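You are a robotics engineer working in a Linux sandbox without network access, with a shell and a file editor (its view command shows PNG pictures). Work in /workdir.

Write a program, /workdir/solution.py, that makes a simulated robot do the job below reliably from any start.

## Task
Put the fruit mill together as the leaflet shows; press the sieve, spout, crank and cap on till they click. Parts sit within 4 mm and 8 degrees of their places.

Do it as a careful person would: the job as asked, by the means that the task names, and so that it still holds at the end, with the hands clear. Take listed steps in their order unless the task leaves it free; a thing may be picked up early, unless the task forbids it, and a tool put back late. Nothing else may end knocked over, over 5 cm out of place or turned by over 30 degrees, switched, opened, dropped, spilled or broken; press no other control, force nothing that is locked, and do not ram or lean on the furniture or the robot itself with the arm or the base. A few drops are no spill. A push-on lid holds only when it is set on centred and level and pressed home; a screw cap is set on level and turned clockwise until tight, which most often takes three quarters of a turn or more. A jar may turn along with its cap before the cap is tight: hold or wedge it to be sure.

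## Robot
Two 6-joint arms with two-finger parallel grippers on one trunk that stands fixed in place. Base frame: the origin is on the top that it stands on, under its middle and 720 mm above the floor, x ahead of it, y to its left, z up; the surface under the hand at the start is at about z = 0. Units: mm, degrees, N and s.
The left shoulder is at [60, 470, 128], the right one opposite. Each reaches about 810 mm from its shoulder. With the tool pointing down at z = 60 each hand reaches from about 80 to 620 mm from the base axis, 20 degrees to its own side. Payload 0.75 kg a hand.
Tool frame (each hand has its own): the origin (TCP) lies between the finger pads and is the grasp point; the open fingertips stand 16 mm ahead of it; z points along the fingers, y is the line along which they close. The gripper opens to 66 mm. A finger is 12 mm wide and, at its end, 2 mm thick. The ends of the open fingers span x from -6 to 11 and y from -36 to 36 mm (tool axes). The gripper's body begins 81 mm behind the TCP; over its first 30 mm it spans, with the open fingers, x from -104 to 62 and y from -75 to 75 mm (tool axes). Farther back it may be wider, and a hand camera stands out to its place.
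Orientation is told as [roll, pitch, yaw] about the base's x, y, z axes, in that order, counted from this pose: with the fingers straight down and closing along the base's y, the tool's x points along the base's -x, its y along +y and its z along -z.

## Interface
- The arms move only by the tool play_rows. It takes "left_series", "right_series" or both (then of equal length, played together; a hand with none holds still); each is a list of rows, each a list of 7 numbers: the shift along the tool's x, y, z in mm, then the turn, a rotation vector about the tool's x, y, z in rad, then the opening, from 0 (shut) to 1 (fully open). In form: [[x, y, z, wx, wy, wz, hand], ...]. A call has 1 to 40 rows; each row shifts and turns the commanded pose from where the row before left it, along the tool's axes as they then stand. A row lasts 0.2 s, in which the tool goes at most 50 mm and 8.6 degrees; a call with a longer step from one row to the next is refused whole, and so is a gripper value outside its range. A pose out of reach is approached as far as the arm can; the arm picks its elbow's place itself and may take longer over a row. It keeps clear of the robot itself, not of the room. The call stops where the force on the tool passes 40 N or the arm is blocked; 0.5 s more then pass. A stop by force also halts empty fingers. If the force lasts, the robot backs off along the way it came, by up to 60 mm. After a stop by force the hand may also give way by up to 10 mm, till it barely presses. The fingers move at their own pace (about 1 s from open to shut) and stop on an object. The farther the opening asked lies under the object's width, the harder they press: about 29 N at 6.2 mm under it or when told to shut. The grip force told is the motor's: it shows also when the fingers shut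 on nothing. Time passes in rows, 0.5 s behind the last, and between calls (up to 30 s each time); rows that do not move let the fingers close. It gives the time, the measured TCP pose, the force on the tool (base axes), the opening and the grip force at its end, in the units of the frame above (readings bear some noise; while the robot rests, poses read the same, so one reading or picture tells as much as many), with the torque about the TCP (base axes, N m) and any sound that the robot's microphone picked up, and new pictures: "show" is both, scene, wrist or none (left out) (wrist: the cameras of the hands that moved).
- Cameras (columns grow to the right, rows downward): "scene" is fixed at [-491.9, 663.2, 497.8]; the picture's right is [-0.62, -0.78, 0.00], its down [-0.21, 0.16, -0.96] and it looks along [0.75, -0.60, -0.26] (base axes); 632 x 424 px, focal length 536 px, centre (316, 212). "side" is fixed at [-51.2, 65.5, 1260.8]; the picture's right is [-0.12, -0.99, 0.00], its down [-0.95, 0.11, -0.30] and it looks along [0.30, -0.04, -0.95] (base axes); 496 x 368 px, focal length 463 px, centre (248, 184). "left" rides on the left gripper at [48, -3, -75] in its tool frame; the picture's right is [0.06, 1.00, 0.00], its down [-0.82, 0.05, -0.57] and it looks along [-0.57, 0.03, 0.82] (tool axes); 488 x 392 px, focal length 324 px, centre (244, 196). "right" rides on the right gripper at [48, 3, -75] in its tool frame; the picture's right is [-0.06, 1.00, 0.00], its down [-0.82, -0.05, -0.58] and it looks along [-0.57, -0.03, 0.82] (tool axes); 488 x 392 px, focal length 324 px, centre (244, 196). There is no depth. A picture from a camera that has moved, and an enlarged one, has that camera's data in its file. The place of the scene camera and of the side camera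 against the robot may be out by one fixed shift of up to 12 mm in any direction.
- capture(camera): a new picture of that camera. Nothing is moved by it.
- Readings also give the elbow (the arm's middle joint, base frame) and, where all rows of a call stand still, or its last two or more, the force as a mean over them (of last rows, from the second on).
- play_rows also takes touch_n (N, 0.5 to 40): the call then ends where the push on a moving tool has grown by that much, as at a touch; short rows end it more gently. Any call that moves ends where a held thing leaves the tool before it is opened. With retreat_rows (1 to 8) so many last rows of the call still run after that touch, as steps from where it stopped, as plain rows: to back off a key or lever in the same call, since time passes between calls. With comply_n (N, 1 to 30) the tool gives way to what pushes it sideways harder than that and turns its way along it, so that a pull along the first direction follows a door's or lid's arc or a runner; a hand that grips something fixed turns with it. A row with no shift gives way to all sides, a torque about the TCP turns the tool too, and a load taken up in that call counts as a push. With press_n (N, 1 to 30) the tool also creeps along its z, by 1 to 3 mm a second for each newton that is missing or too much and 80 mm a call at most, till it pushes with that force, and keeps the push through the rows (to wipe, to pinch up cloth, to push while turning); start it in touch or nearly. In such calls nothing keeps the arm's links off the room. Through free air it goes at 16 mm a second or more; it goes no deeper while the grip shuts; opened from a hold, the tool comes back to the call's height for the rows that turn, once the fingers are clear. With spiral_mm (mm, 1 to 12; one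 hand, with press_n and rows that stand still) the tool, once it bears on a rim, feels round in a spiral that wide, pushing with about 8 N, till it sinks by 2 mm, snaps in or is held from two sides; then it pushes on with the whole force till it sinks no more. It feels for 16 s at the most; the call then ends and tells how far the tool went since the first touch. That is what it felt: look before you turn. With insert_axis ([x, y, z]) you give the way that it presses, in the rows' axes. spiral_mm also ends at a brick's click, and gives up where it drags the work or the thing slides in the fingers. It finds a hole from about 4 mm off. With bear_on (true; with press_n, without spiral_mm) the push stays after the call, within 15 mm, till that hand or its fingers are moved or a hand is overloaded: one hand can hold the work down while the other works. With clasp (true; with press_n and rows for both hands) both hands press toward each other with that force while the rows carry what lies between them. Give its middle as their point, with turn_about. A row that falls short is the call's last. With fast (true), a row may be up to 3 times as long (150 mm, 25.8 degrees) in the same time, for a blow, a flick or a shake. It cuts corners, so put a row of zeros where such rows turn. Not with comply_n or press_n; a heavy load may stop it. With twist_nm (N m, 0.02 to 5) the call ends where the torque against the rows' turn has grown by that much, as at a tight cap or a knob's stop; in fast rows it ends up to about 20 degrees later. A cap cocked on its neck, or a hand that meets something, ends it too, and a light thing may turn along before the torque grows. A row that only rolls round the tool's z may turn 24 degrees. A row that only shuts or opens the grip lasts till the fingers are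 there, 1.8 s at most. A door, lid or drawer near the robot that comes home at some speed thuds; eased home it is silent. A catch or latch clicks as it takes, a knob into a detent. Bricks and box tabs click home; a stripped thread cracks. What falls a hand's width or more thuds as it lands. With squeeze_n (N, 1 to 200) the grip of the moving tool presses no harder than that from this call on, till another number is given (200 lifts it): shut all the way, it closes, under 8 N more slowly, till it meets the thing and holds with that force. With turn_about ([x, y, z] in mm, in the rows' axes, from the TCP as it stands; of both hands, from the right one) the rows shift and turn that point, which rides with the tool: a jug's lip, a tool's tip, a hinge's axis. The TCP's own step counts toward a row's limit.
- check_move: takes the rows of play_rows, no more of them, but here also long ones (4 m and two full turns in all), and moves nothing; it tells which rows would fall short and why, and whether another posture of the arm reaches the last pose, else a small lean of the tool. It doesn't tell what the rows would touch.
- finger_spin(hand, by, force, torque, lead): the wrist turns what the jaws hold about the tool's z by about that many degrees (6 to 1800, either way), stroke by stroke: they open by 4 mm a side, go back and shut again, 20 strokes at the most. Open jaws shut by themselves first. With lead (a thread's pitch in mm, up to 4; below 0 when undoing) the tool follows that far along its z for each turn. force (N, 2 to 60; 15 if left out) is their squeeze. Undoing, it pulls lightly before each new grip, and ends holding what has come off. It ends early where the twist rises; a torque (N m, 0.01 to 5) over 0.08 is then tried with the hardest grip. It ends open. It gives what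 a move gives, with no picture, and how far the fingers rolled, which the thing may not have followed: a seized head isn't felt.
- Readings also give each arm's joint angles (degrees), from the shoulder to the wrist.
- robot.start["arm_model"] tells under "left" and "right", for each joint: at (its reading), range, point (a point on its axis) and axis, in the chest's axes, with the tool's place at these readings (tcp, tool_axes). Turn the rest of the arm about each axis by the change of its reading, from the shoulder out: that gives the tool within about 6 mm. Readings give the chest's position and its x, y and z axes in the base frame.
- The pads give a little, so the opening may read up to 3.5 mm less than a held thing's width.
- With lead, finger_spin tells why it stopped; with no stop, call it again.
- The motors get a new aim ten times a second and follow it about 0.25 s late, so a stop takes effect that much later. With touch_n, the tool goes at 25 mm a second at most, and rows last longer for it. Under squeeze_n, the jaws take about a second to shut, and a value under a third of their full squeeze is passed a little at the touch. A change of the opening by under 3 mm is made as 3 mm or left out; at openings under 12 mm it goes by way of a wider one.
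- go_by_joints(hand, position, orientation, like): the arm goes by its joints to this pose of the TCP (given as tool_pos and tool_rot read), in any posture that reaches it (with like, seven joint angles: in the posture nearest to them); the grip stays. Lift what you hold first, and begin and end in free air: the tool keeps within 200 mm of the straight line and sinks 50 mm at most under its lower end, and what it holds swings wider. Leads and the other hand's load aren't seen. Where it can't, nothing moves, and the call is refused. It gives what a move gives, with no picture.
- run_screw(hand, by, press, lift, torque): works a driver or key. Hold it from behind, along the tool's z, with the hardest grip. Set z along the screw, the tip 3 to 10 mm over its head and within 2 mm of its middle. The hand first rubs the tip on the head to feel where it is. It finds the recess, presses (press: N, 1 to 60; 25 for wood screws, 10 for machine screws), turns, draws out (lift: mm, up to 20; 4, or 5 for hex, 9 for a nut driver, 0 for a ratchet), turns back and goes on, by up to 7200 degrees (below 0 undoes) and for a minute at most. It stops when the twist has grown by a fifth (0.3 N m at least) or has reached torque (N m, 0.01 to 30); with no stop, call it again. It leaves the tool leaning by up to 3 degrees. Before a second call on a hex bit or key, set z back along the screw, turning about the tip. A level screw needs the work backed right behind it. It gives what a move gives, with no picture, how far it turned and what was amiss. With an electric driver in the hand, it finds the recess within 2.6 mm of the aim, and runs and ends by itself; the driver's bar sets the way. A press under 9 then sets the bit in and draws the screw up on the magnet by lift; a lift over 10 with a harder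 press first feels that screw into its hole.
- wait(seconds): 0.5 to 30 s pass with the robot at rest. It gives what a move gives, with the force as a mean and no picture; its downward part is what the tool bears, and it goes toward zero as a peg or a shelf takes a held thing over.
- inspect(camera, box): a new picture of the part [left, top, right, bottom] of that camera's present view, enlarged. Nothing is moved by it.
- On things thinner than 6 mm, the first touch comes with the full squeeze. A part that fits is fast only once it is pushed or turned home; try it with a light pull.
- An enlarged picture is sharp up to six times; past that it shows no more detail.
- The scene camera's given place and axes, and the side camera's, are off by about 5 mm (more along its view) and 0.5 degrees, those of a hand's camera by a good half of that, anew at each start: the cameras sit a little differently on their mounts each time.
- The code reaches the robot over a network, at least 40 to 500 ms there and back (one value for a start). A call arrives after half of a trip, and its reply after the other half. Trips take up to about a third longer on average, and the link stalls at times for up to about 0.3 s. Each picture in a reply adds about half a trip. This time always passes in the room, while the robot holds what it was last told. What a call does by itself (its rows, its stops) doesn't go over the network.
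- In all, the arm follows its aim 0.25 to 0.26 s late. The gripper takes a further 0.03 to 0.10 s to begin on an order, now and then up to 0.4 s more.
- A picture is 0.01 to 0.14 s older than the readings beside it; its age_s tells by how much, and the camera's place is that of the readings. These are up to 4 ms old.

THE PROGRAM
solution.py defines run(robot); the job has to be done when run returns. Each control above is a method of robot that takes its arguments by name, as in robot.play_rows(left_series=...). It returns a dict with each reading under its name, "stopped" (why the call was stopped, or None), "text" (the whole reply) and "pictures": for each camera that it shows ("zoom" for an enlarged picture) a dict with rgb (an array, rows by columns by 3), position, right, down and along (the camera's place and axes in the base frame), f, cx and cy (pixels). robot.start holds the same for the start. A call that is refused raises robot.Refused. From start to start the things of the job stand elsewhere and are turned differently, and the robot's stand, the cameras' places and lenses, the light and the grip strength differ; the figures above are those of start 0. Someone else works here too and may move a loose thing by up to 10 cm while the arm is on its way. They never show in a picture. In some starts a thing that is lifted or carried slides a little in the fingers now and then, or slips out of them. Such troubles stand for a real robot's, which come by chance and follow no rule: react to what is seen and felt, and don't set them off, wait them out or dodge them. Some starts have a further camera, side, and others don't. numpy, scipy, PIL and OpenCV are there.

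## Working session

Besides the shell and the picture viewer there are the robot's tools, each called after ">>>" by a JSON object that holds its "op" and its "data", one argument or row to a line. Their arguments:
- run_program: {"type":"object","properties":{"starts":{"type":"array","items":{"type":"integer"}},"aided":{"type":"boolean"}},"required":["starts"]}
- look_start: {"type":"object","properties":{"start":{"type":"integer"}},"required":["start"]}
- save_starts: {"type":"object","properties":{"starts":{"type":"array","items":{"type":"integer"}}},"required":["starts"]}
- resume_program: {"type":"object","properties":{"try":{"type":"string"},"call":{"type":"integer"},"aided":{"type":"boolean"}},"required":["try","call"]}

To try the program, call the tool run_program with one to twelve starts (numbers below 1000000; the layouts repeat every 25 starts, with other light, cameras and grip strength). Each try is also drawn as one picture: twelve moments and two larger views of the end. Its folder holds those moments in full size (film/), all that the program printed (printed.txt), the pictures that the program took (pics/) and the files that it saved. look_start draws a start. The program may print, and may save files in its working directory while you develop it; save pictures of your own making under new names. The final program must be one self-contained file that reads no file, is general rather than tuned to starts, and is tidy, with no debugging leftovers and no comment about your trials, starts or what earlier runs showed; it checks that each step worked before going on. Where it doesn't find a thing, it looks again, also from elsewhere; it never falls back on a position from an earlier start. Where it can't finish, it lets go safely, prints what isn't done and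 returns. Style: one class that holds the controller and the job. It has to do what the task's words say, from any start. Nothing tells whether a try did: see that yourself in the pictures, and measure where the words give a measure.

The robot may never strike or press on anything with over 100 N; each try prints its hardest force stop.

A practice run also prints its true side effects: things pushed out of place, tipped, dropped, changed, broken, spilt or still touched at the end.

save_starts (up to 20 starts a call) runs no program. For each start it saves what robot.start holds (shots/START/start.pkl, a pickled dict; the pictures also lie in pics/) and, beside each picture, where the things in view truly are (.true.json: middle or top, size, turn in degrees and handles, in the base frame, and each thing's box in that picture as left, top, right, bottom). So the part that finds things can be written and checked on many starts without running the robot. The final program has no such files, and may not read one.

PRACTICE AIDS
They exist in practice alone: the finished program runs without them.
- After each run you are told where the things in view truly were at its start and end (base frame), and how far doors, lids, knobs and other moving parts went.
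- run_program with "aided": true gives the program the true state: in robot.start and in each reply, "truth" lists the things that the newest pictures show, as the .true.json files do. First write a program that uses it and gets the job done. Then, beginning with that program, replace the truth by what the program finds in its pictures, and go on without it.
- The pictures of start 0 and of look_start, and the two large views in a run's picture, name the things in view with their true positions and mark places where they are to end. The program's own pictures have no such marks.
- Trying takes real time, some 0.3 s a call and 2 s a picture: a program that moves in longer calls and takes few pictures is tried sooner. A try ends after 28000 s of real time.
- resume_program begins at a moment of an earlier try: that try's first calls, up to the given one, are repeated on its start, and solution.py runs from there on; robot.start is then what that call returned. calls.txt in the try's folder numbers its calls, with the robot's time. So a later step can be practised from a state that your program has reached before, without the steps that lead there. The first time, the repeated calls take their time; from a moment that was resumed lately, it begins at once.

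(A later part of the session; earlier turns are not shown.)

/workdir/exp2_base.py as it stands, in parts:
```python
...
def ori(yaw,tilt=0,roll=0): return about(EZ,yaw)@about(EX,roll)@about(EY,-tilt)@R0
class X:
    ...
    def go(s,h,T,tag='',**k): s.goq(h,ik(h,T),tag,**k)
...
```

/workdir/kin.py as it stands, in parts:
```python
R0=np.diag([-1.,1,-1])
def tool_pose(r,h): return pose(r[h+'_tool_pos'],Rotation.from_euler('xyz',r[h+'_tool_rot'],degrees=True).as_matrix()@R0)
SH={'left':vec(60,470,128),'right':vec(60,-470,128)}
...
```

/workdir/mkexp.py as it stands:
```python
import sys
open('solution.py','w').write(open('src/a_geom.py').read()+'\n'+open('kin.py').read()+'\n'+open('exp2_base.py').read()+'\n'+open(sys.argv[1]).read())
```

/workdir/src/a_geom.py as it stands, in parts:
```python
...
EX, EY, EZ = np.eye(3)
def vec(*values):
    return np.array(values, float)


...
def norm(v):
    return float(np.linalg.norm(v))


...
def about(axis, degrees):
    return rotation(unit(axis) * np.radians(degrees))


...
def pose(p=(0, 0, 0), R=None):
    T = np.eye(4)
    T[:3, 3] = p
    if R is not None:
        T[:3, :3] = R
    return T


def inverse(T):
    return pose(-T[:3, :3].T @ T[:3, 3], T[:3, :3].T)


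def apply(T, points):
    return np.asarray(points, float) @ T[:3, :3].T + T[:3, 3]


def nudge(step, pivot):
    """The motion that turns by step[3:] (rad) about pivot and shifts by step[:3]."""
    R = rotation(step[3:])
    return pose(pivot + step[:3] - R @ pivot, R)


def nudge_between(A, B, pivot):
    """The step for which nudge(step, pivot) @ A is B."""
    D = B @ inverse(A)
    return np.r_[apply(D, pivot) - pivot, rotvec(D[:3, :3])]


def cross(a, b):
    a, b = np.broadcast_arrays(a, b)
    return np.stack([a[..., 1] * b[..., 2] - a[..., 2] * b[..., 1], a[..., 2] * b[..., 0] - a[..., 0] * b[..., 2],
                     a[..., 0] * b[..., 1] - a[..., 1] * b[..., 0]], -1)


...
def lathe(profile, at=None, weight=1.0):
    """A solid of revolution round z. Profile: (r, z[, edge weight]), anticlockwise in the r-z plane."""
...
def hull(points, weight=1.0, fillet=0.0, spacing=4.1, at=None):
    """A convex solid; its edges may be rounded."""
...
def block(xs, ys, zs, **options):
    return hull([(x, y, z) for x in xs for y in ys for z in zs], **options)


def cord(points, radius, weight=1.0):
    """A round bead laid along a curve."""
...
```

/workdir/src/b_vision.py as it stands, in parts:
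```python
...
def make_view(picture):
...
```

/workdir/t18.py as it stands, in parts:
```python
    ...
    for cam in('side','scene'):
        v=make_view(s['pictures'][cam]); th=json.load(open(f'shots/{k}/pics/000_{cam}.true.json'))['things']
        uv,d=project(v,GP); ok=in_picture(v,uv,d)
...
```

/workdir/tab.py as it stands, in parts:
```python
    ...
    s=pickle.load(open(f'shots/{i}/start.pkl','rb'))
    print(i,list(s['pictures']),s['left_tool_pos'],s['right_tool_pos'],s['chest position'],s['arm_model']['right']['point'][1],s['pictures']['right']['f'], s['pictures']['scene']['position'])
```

View /workdir/pics/m.png

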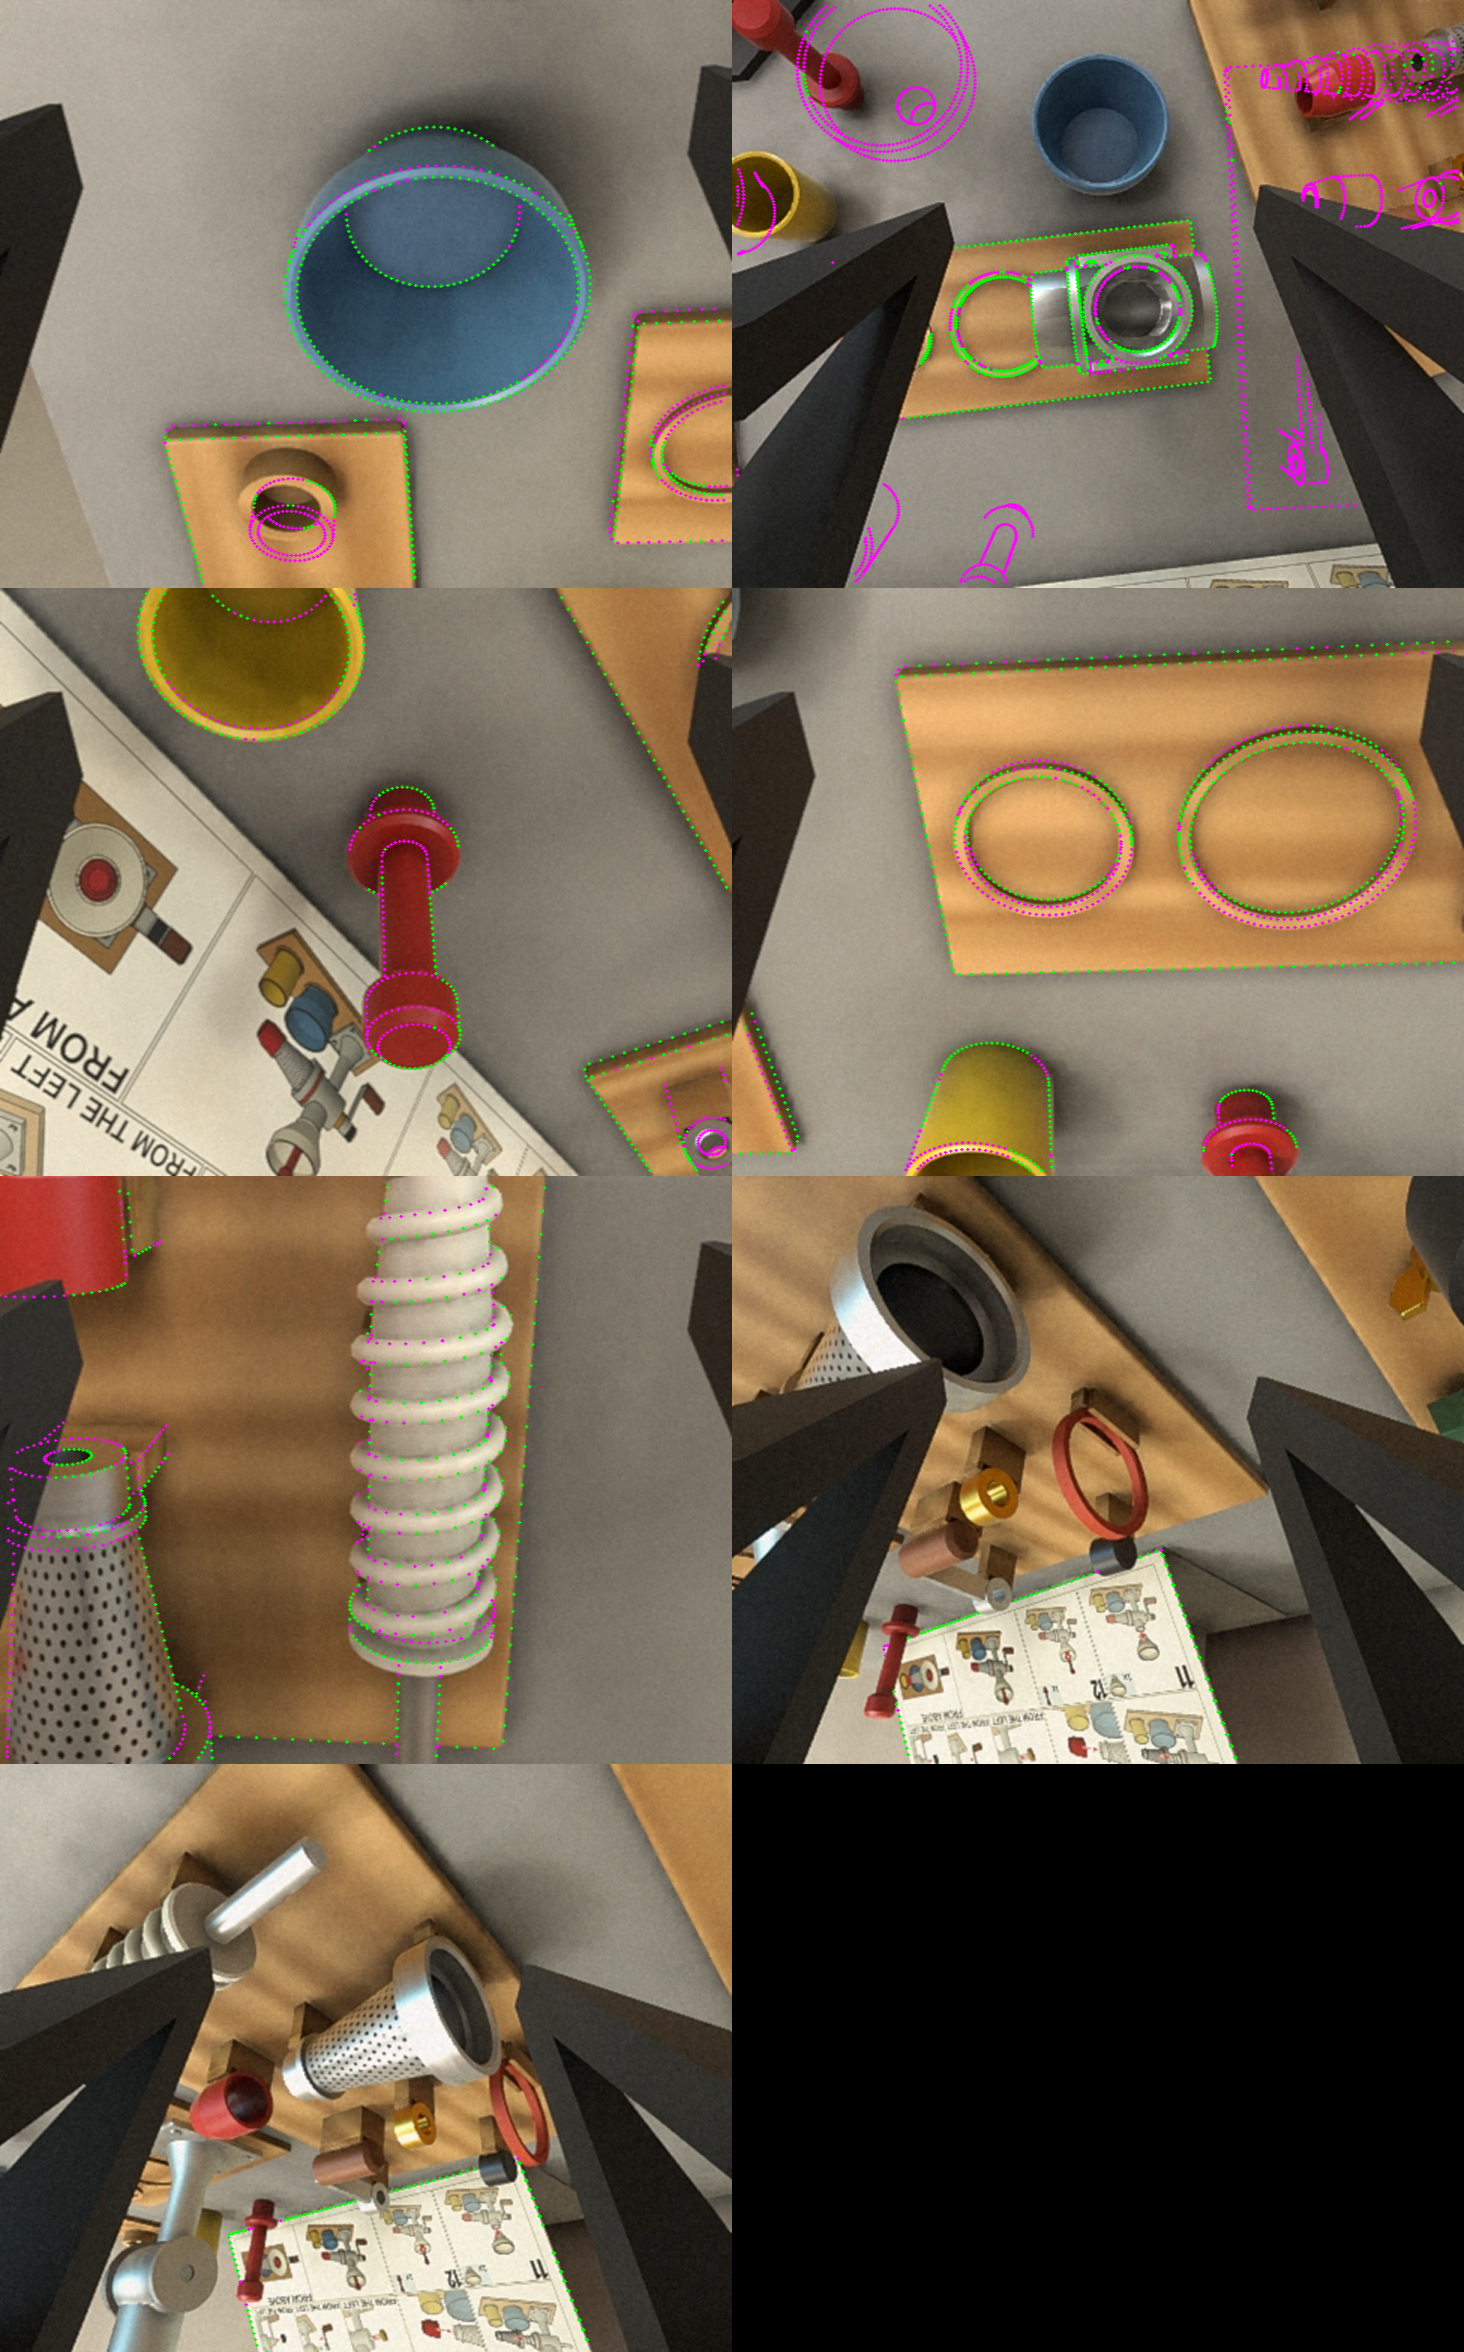

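```bash
cd /workdir && cat > src/c_things.py <<'EOF'


# ---------------------------------------------------------------- the things of the job (mm)
# Mill frame: origin on the table under the column, x toward the mouth. A part's z is its axis.
AXIS_HEIGHT = 104.9
BOARD = 7.2
LEVEL = about(EY, 90)
CRADLED = np.array([[0, 0, 1], [-1, 0, 0], [0, -1, 0.0]])


def sleeve(outer, inner, z0, z1, **options):
    return lathe([(inner, z0), (outer, z0), (outer, z1), (inner, z1), (inner, z0)], **options)


def ring_on_board(outer, inner, top, x, y):
    return lathe([(outer + 1, BOARD), (outer, BOARD, 0.5), (outer, top), (inner, top), (inner, BOARD, 0.5),
                  (inner - 1, BOARD)], pose((x, y, 0)))


def patch(xs, ys, z):
    return np.array([(x, y, z) for x in xs for y in ys], float)


def band(radius, zs, count=6):
    return np.array([(radius * np.cos(a), radius * np.sin(a), z) for z in zs
                     for a in np.arange(count) * 2 * np.pi / count])


def make_thing(name, solids, colours, **facts):
    """Colours: for each tint, points inside the thing's outline ('bare' for points outside its wood)."""
    corners = np.vstack([apply(s.at, band(r, [z], 24)) for s in solids if s.kind == 'lathe' for r, z in s.rz]
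                        + [s.points for s in solids if s.kind != 'lathe'])
    middle = (corners.min(0) + corners.max(0)) / 2
    known = dict(shell=solids, T=None, place=None, cradle=None, done=False)
    return Bag(**{**known, **facts}, name=name, solids=solids, colours=colours, corners=corners, middle=middle,
               radius=np.linalg.norm(corners - middle, axis=1).max())


def make_mill():
    solids = [block((-47.8, 202.1), (-55.8, 55.8), (0, BOARD), fillet=1.0),
              block((-32.9, 32.9), (-40, 40), (4.2, 13.1), fillet=0.8, spacing=3.1),
              lathe([(30, 13.1), (23.8, 13.1), (12.6, 39.2, 0), (12.6, 87)]),
              lathe([(5.3, -28.2), (22.9, -28.2), (22.9, 30.7, 0.5), (27.8, 30.7), (27.8, 34.9), (22.9, 34.9, 0.5),
                     (22.9, 52), (18.8, 52), (17.1, 50.3), (17.1, -23.1, 0), (5.3, -23.1, 0), (5.3, -28.2)],
                    pose((0, 0, AXIS_HEIGHT), LEVEL)),
              lathe([(21, 117), (21, 152), (16.6, 152), (16.3, 151.7), (16.3, 129)], pose((8.1, 0, 0))),
              ring_on_board(35.3, 31.9, 11, 88.1, 0), ring_on_board(27.3, 24.1, 11, 165.2, 0)]
    solids += [lathe([(4.1, 13.1), (4.1, 13.8, 0.5), (0, 13.8)], pose((x, y, 0))) for x in (-24, 24) for y in (-31, 31)]
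    steel = np.vstack([patch((-20, 20), (-25, 25), 13), patch([0], [0], 45), patch([0], [0], 70),
                       patch((-15, 10, 35), [0], AXIS_HEIGHT), patch([8], [0], 135)])
    bare = np.vstack([patch(range(-30, 200, 45), (-74, 74), 0), patch([220], (-35, 0, 35), 0)])
    return make_thing('mill', solids, dict(wood=patch(range(50, 200, 28), (-44, 0, 44), BOARD), steel=steel, bare=bare))


def make_rack():
    cradles = [(-42.3, -33.5, -127.5, 15.3, 31.7), (13, 20.8, -127.5, 15.3, 31.7), (-93.5, -84.7, -47.5, 19.4, 17),
               (-18.1, -10.3, -47.5, 13.4, 33.3), (36, 53.6, -47.5, 14.9, 29.7), (-25, -15.4, 27.5, 13, 34.2),
               (-34.9, -25.1, 107.5, 12.1, 33.9), (73.2, 82.8, 112.3, 12.2, 33.8), (27.1, 63, 47.4, 12.1, 34.1),
               (-81, -70.8, 42.5, 18.9, 18.2)]
    solids = [block((-105, 105), (-152.5, 152.5), (0, BOARD), fillet=1.0, spacing=5.3)]
    solids += [block((x0, x1), (y - half, y + half), (5, top), weight=0.5, spacing=3.3)
               for x0, x1, y, half, top in cradles]
    wood = np.vstack([patch((-90, -30, 30, 90), (-92, 0, 140), BOARD), patch((-90, 10, 90), (75,), BOARD)])
    bare = np.vstack([patch((-122, 122), (-120, -60, 0, 60, 120), 0), patch((-70, 0, 70), (-172, 172), 0)])
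    return make_thing('rack', solids, dict(wood=wood, bare=bare, white=patch((-30, 0, 30, 60), [-127.5], 40),
                                           red=patch((42, 56), [-47.5], 40), steel=patch((-80, -50), [-47.5], 40)))


def make_holder():
    solids = [block((-44.8, 44.8), (-79.6, 79.6), (0, BOARD), fillet=1.0),
              ring_on_board(22, 16.3, 21.4, 0, 35.5), ring_on_board(17, 12, 21.4, 0, -50)]
    bare = np.vstack([patch((-60, 60), (-60, 0, 60), 0), patch((-25, 25), (-95, 95), 0)])
    return make_thing('holder', solids, dict(wood=patch((-32, 0, 32), (-68, -22, 10, 68), BOARD), bare=bare))


def make_leaflet():
    sheet = hull([(x + back, y, z) for x, z in ((-96.8, 4.8), (54.4, 265)) for y in (-210.6, 210.6)
                  for back in (0, 1.5)], spacing=7.3)
    stand = hull([(x, y, z) for x, z in ((-99, 0), (55, 267), (98, 0)) for y in (-211, 211)])
    white = np.vstack([patch([-96.8 + 151.2 * t], np.linspace(-203, 203, 8), 4.8 + 260.2 * t) for t in (0.02, 0.25, 0.5)])
    dull = np.vstack([patch([-115], np.linspace(-200, 200, 6), 0), patch([-85], (-232, 232), 0)])
    return make_thing('leaflet', [sheet], dict(white=white, dull=dull), shell=[stand])


def make_parts():
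    """The parts in the leaflet's order, with their places on the mill and in the rack."""
    def upright(x, z):
        return pose((x, 0, z))

    def on_axis(x):
        return pose((x, 0, AXIS_HEIGHT), LEVEL)

    def in_rack(x, y):
        return pose((x, y, 40), CRADLED)

    z = np.linspace(6.2, 131.5, 260)
    turn, r = 2 * np.pi * (z - 11.4) / 12.09, np.interp(z, (70.9, 137.5), (14.85, 4.7))
    shaft = [(0, -49.2), (3.9, -49.2, 0), (4.9, -48.2), (4.9, 0), (16.7, 0)]
    return [
        make_thing('bowl', [lathe([(0, 0), (28.7, 0, 0.5), (31.4, 9.7, 0), (40.8, 30, 0), (42, 48.4), (38.7, 48.4),
                                   (38.3, 30, 0), (27.1, 9.7, 0), (27.1, 4.2, 0.5), (0, 4.2)])],
                   dict(blue=np.vstack([band(22, [6]), band(36, [42])])), place=upright(88.1, BOARD)),
        make_thing('cup', [lathe([(0, 0), (20.8, 0, 0.5), (26, 51.1), (22.7, 51.1), (19.4, 2.8, 0.5), (0, 2.8)])],
                   dict(yellow=band(18, (6, 45))), place=upright(165.2, BOARD)),
        make_thing('auger', [lathe(shaft + [(16.7, 5.1), (12.6, 5.1, 0), (12.6, 74.2, 0), (5, 137.5), (0, 137.5)]),
                             cord(np.c_[r * np.cos(turn), r * np.sin(turn), z], 2.0, 0.6)],
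                   dict(white=band(7, (5, 40, 75, 110), 3)), place=on_axis(-23.1), cradle=in_rack(-46.1, -127.5),
                   shell=[lathe(shaft + [(16.7, 72), (6, 137.5), (0, 137.5)])]),
        make_thing('seal', [sleeve(27.8, 24.3, 0, 5.9)], dict(rust=band(26, [3], 14)), place=on_axis(34.9),
                   cradle=in_rack(-78.1, 42.5)),
        make_thing('sieve', [lathe([(24.9, 0), (27.9, 0), (27.9, 13.8), (21.5, 13.8, 0.5), (13.1, 72.8, 0.5),
                                    (15.9, 72.8), (15.9, 76), (12.5, 76, 0.5), (12.5, 88.4), (5.1, 88.4), (5.1, 76, 0),
                                    (17.6, 10.7), (24.9, 10.7, 0.5), (24.9, 0)])],
                   dict(steel=band(9, (7, 30, 55, 80), 3)), place=on_axis(41.2), cradle=in_rack(-95.4, -47.5)),
        make_thing('spout', [lathe([(13, 0), (15.6, 0), (15.6, 21.9, 0.4), (11.7, 36), (9.1, 36), (13, 21.9, 0), (13, 0)])],
                   dict(red=band(10, (5, 28), 4)), place=on_axis(117.2), cradle=in_rack(31.9, -47.5)),
        make_thing('collar', [sleeve(11.7, 6.4, 0, 12.2)], dict(brass=band(8.5, [6])), place=on_axis(-40.4),
                   cradle=in_rack(-26.2, 27.5)),
        make_thing('crank', [sleeve(11, 5.4, 0, 14.1), block((8, 66.7), (-6.8, 6.8), (1, 7), fillet=0.5, spacing=2.7),
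                             lathe([(0, -48.3), (7.8, -48.3, 0.6), (10.8, -45.3, 0.6), (10.8, -1.4, 0.6), (7.8, 1.6, 0.6),
                                    (0, 1.6)], pose((65.2, 0, 0)))],
                   dict(brown=band(4, (-38, -24, -10), 3) + 65.2 * EX, steel=patch((0, 20, 40), [0], 4)),
                   place=on_axis(-54.5), cradle=in_rack(71.2, 112.4)),
        make_thing('cap', [lathe([(0, 0), (8.7, 0, 0.6), (10.6, 1.9, 0.6), (10.6, 17.8), (5.3, 17.8), (5.3, 5, 0), (0, 5)])],
                   dict(black=band(6, (5, 13), 4)), place=on_axis(-72.3), cradle=in_rack(-38.9, 107.5)),
        make_thing('hopper', [lathe([(12.5, 0), (15.4, 0), (15.4, 20.4, 0.5), (21, 20.4), (21, 21.2, 0), (47.2, 58.1, 0.5),
                                     (47.2, 74.4), (43.6, 74.4), (43.6, 58.5, 0.4), (12.4, 24.2), (12.5, 0)])],
                   dict(white=np.vstack([band(28, [42]), band(41, [68])])), place=upright(8.1, 131.6)),
        make_thing('pusher', [lathe([(0, 0), (10.6, 0), (10.6, 18, 0.3), (17.5, 18, 0.5), (17.5, 23.3, 0.7), (7.2, 23.3, 0.3),
                                     (7.2, 78.8, 0.3), (12.3, 82.5, 0.5), (12.3, 94.1, 0.5), (9.4, 97.4, 0.5), (0, 97.4)])],
                   dict(red=np.vstack([band(6, (8, 21, 88), 3), band(0, (35, 50, 65), 1)])), place=upright(8.1, 142)),
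    ]


# ---------------------------------------------------------------- distances, for keeping clear
def distance_to(solid, points):
    """The signed distance of points from a solid (a little short near a hull's corners)."""
    P = apply(solid.back, points)
    if solid.kind == 'hull':
        return (P @ solid.planes[:, :3].T + solid.planes[:, 3]).max(1)
    r, z = np.hypot(P[:, 0], P[:, 1]), P[:, 2]
    (r0, z0), (dr, dz) = solid.rz[:-1].T[:, :, None], np.diff(solid.rz, axis=0).T[:, :, None]
    t = (((r - r0) * dr + (z - z0) * dz) / (dr * dr + dz * dz)).clip(0, 1)
    distance = np.hypot(r - r0 - t * dr, z - z0 - t * dz).min(0)
    t = (z - z0) / np.where(dz == 0, 1e-9, dz)
    inside = (((z > z0) != (z > z0 + dz)) & (r0 + t * dr > r)).sum(0) % 2 == 1
    return np.where(inside, -distance, distance)


def gaps(balls, bodies, most=40.0):
    """The free distance between each ball (x, y, z, radius) and the table or the bodies."""
    flat = balls.reshape(-1, 4)
    free = np.minimum(flat[:, 2] - flat[:, 3], most)
    for solids, T in bodies:
        centres = apply(T, [s.centre for s in solids])
        middle = centres.mean(0)
        extent = max(norm(c - middle) + s.radius for c, s in zip(centres, solids))
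        close = np.flatnonzero(np.linalg.norm(flat[:, :3] - middle, axis=1) - flat[:, 3] < extent + most)
        P, radius = apply(inverse(T), flat[close, :3]), flat[close, 3]
        for solid in solids:
            near = np.flatnonzero(np.linalg.norm(P - solid.centre, axis=1) - radius - solid.radius < free[close])
            if len(near):
                free[close[near]] = np.minimum(free[close[near]], distance_to(solid, P[near]) - radius[near])
    return free.reshape(balls.shape[:-1])


def moved(T, balls):
    """Balls carried by one pose or by a stack of them."""
    centres = balls[:, :3] @ np.swapaxes(T[..., :3, :3], -1, -2) + T[..., None, :3, 3]
    return np.concatenate([centres, np.broadcast_to(balls[:, 3:], centres.shape[:-1] + (1,))], -1)


def balls_of(thing):
    """Small balls spread over a thing's skin."""
    cells = {}
    for solid in thing.shell:
        if solid.kind == 'lathe':
            rz = np.vstack([np.linspace(a, b, int(norm(b - a) / 8) + 2) for a, b in zip(solid.rz[:-1], solid.rz[1:])])
            points = apply(solid.at, np.vstack([band(max(r - 3, 0), [z], int(r * 0.6) + 1) for r, z in rz]))
        else:
            points = solid.rims[:, :3]
        cells.update({tuple((p // 7).astype(int)): p for p in points})
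    return np.c_[list(cells.values()), np.full(len(cells), 3.0)]
EOF
cat > src/d_arm.py <<'EOF'


# ---------------------------------------------------------------- the arms (lengths in mm, joints in rad)
SIDES = ('right', 'left')
DOWN = np.diag([-1.0, 1, -1])
FLANGE = np.array([[0, 0, 1], [0, 1, 0], [-1, 0, 0.0]])
UPPER_ARM, FOREARM, HAND = vec(60, 0, 300), 300.0, 199.7
LOWEST, HIGHEST = np.radians([[-150, -100, 20, -168, 10, -168], [150, 66, 174, 168, 123, 168]])
FINGERTIP = vec(3, 0, 16)
WIDEST = 66.0


def turned(axis, a):
    c, s = np.cos(a), np.sin(a)
    i, j = (axis + 1) % 3, (axis + 2) % 3
    R = np.zeros(np.shape(a) + (3, 3))
    R[..., axis, axis], R[..., i, i], R[..., j, j], R[..., j, i], R[..., i, j] = 1, c, c, s, -s
    return R


def chain(shoulder, q):
    """The tool's pose, and a point and the direction of each joint's axis. q may be a stack."""
    q = np.moveaxis(np.asarray(q, float), -1, 0)
    R1 = turned(2, q[0])
    R2 = R1 @ turned(1, q[1])
    R3 = R2 @ turned(1, q[2] - np.pi / 2)
    R5 = R3 @ turned(0, q[3]) @ turned(1, q[4])
    elbow = shoulder + R2 @ UPPER_ARM
    wrist = elbow + FOREARM * R3[..., 0]
    T = np.zeros(q.shape[1:] + (4, 4))
    T[..., :3, :3], T[..., :3, 3], T[..., 3, 3] = R5 @ turned(0, q[5]) @ FLANGE, wrist + HAND * R5[..., 0], 1
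    base = shoulder + 0 * elbow
    return (T, np.stack([base, base, elbow, wrist, wrist, wrist], -2),
            np.stack([R1[..., 2], R1[..., 1], R1[..., 1], R3[..., 0], R5[..., 1], R5[..., 0]], -2))


def joints_for(shoulder, T):
    """The joint angles for a pose or a stack of poses; the arm is stretched where it can't reach."""
    w = T[..., :3, 3] - HAND * T[..., :3, 2] - shoulder
    a, b, crook = norm(UPPER_ARM), FOREARM, np.arctan2(UPPER_ARM[0], UPPER_ARM[2])
    d = np.linalg.norm(w, axis=-1).clip(10, a + b - 1e-3)
    q0 = np.arctan2(w[..., 1], w[..., 0])
    q1 = np.arctan2(np.hypot(w[..., 0], w[..., 1]), w[..., 2]) - np.arccos((a * a + d * d - b * b) / (2 * a * d)) - crook
    q2 = np.pi - np.arccos((a * a + b * b - d * d) / (2 * a * b)) + crook
    W = np.swapaxes(turned(2, q0) @ turned(1, q1 + q2 - np.pi / 2), -1, -2) @ T[..., :3, :3] @ FLANGE.T
    return np.stack([q0, q1, q2, np.arctan2(W[..., 1, 0], -W[..., 2, 0]), np.arccos(W[..., 0, 0].clip(-1, 1)),
                     np.arctan2(W[..., 0, 1], W[..., 0, 2])], -1)


def jacobian(shoulder, q, point):
    """The shift of a point on the tool, and the tool's turn, for each joint."""
    _, points, axes = chain(shoulder, q)
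    return np.c_[cross(axes, point - points), axes].T


def ease(q):
    """How far the joints are from their limits, in degrees."""
    return np.degrees(np.minimum(q - LOWEST, HIGHEST - q).min(-1))


def heading(yaw, tilt=0.0):
    """The tool's axes with the camera facing yaw, the fingers tilted that way from straight down."""
    return about(EZ, yaw) @ about(EY, -tilt) @ DOWN


def read_pose(reply, side):
    R = Rotation.from_euler('xyz', reply[side + '_tool_rot'], degrees=True).as_matrix()
    return pose(reply[side + '_tool_pos'], R @ DOWN)


def between(A, B, share):
    step = nudge_between(A, B, A[:3, 3])
    return nudge(step * share, A[:3, 3]) @ A


def finger_hull(gap, sign, sections, swell=0.0, **options):
    """Sections: z, the two ends in x, and the inner and outer face from where the fingertip lies."""
    tip = gap / 2 - 1.3 * (1 - gap / WIDEST)
    return hull([(x, sign * (tip + y), z + swell) for z, x0, x1, y0, y1 in sections
                 for x in (x0 - swell, x1 + swell) for y in (y0 - swell, y1 + swell)], **options)


FINGER_END = [(16, -1.8, 8.2, 0.3, 1.9), (-28, -18.3, 16.9, 5.1, 22.8)]
FINGER_ROOT = [FINGER_END[1], (-40, -27, 27, 6, 27), (-52, -27, 27, 7, 27), (-72, -20, 20, 7, 27)]


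def hand_balls(gap):
    """Balls that fill the gripper, in the tool frame."""
    sections = np.array(FINGER_END + FINGER_ROOT[1:])[::-1]
    balls = []
    for z in (15.2, 13.3, 11, 8, 4.5, 0, -5, -11, -18, -26, -35, -46, -60):
        x0, x1, y0, y1 = (np.interp(z, sections[:, 0], column) for column in sections.T[1:])
        r = (y1 - y0) / 2
        for x in np.linspace(x0 + r, x1 - r, 4 if z > -6 else 3):
            balls += [(x, sign * (gap / 2 + y0 + r - 0.3), z, r) for sign in (1, -1)]
    balls += [(x, y, -86, 14) for x in (-8, 8) for y in range(-64, 65, 16)]
    balls += [(53, 0, -83, 11), (35, 0, -86, 6), (-10, 0, -115, 30), (-100, 0, -114, 27), (-78, 0, -121, 27),
              (-52, 0, -124, 16), (0, 0, -155, 36), (0, 0, -200, 40)]
    return np.array(balls, float)


def arm_balls(shoulder, q, carried):
    """Balls that fill the arm's links and what rides on the tool."""
    T, points, _ = chain(shoulder, q)
    base, elbow, wrist = (points[..., k, None, :] for k in (0, 2, 3))
    links = np.concatenate([base + (elbow - base) * np.linspace(0.4, 1, 5)[:, None],
                            elbow + (wrist - elbow) * np.linspace(0.15, 0.85, 6)[:, None]], -2)
    return np.concatenate([moved(T, carried), np.concatenate([links, 0 * links[..., :1] + 38], -1)], -2)


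def make_arm(side, start):
    aim = read_pose(start, side)
    shoulder = np.add(start['chest position'], start['arm_model'][side]['point'][1])
    return Bag(side=side, shoulder=shoulder, aim=aim, q=joints_for(shoulder, aim), opening=1.0, gap=WIDEST,
               mount=inverse(aim) @ make_view(start['pictures'][side]).T, error=np.zeros(12),
               expected=np.zeros(12), spread=np.r_[np.radians([1.5, 1.5, 1.5, 4, 4, 4]), [3] * 3, [0.006] * 3],
               lag=np.zeros(6), slack=np.radians([0.08, 0.65, 0.3, 0.1, 0.25, 0.1]), way=np.zeros(6),
               stuck=np.zeros(6), force=np.zeros(3), load=None, grip=None)


def tool_pose(arm, q=None):
    """Where the tool truly is, as far as known. The first six errors are those of the joints' readings."""
    return chain(arm.shoulder, (arm.q if q is None else q) + arm.error[:6])[0]


def camera_pose(arm, q):
    """The last six errors are those of the camera's mount, about the fingertips."""
    return tool_pose(arm, q) @ nudge(arm.error[6:], FINGERTIP) @ arm.mount


def readings_for(arm, T):
    return joints_for(arm.shoulder, T) - arm.error[:6]


def calibrate(arms, sightings, mill):
    """Fits the arms' errors to what the hand cameras saw of the mill; returns the mill's pose."""
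    spread = np.concatenate([arms[side].spread for side in SIDES])
    for _ in range(6):
        away = np.concatenate([arms[side].error - arms[side].expected for side in SIDES])
        H, pull = np.diag(np.r_[spread ** -2, 1e-6, 1e-6, 1e-2]), np.r_[-away / spread ** 2, 0, 0, 0]
        for seen in sightings:
            arm, first = arms[seen.side], 12 * SIDES.index(seen.side)
            pivot, tool = apply(mill, seen.pivot), tool_pose(arm, seen.q)
            miss = nudge_between(mill, camera_pose(arm, seen.q) @ seen.relative, pivot)
            J = np.zeros((6, 27))
            J[:, first:first + 6] = jacobian(arm.shoulder, seen.q + arm.error[:6], pivot)
            J[:3, first + 6:first + 9] = tool[:3, :3]
            J[:, first + 9:first + 12] = np.c_[cross(tool[:3, :3].T, pivot - apply(tool, FINGERTIP)), tool[:3, :3].T].T
            J[:, 24:] = -np.c_[np.r_[EX, 0 * EZ], np.r_[EY, 0 * EZ], np.r_[np.cross(EZ, pivot - mill[:3, 3]), EZ]]
            W = seen.weight / (1 + miss @ seen.weight @ miss / 25)
            H += J.T @ W @ J
            pull -= J.T @ W @ miss
        step = np.linalg.solve(H, pull)
        for k, side in enumerate(SIDES):
            arms[side].error = arms[side].error + step[12 * k:12 * k + 12]
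        mill = nudge(np.r_[step[24:26], 0, 0, 0, step[26]], mill[:3, 3]) @ mill
    return mill
EOF
cat > e2.py <<'EOF'
def run(robot):
    x=X(robot)
    for h in('left','right'):
        T=x.cmd[h].copy(); T[2,3]=335; x.go(h,T)
    def look(h,psi,rho,t,z=330,turn=0):
        p=SH[h]+about(EZ,psi)@vec(rho,0,0); p[2]=z
        x.go(h,pose(p,ori(psi+turn,t)),'look'); x.r=robot.capture(camera=h)
        if not x.log[1:] or len(x.log)<4: print(x.r.keys())
    look('left',0,250,0)
    for psi in(-15,15,45,75,105): look('right',psi,240,5)
    for psi,rho,t,turn in((70,380,5,0),(45,330,0,-25),(25,330,0,50),(5,380,0,0)): look('right',psi,rho,t,turn=turn)
    look('right',0,250,0)
    for psi,rho,t,turn in((-45,400,5,0),(-65,480,10,0),(-58,600,25,-30)): look('left',psi,rho,t,turn=turn)
EOF
python3 mkexp.py e2.py
```

```text
(no output)
```

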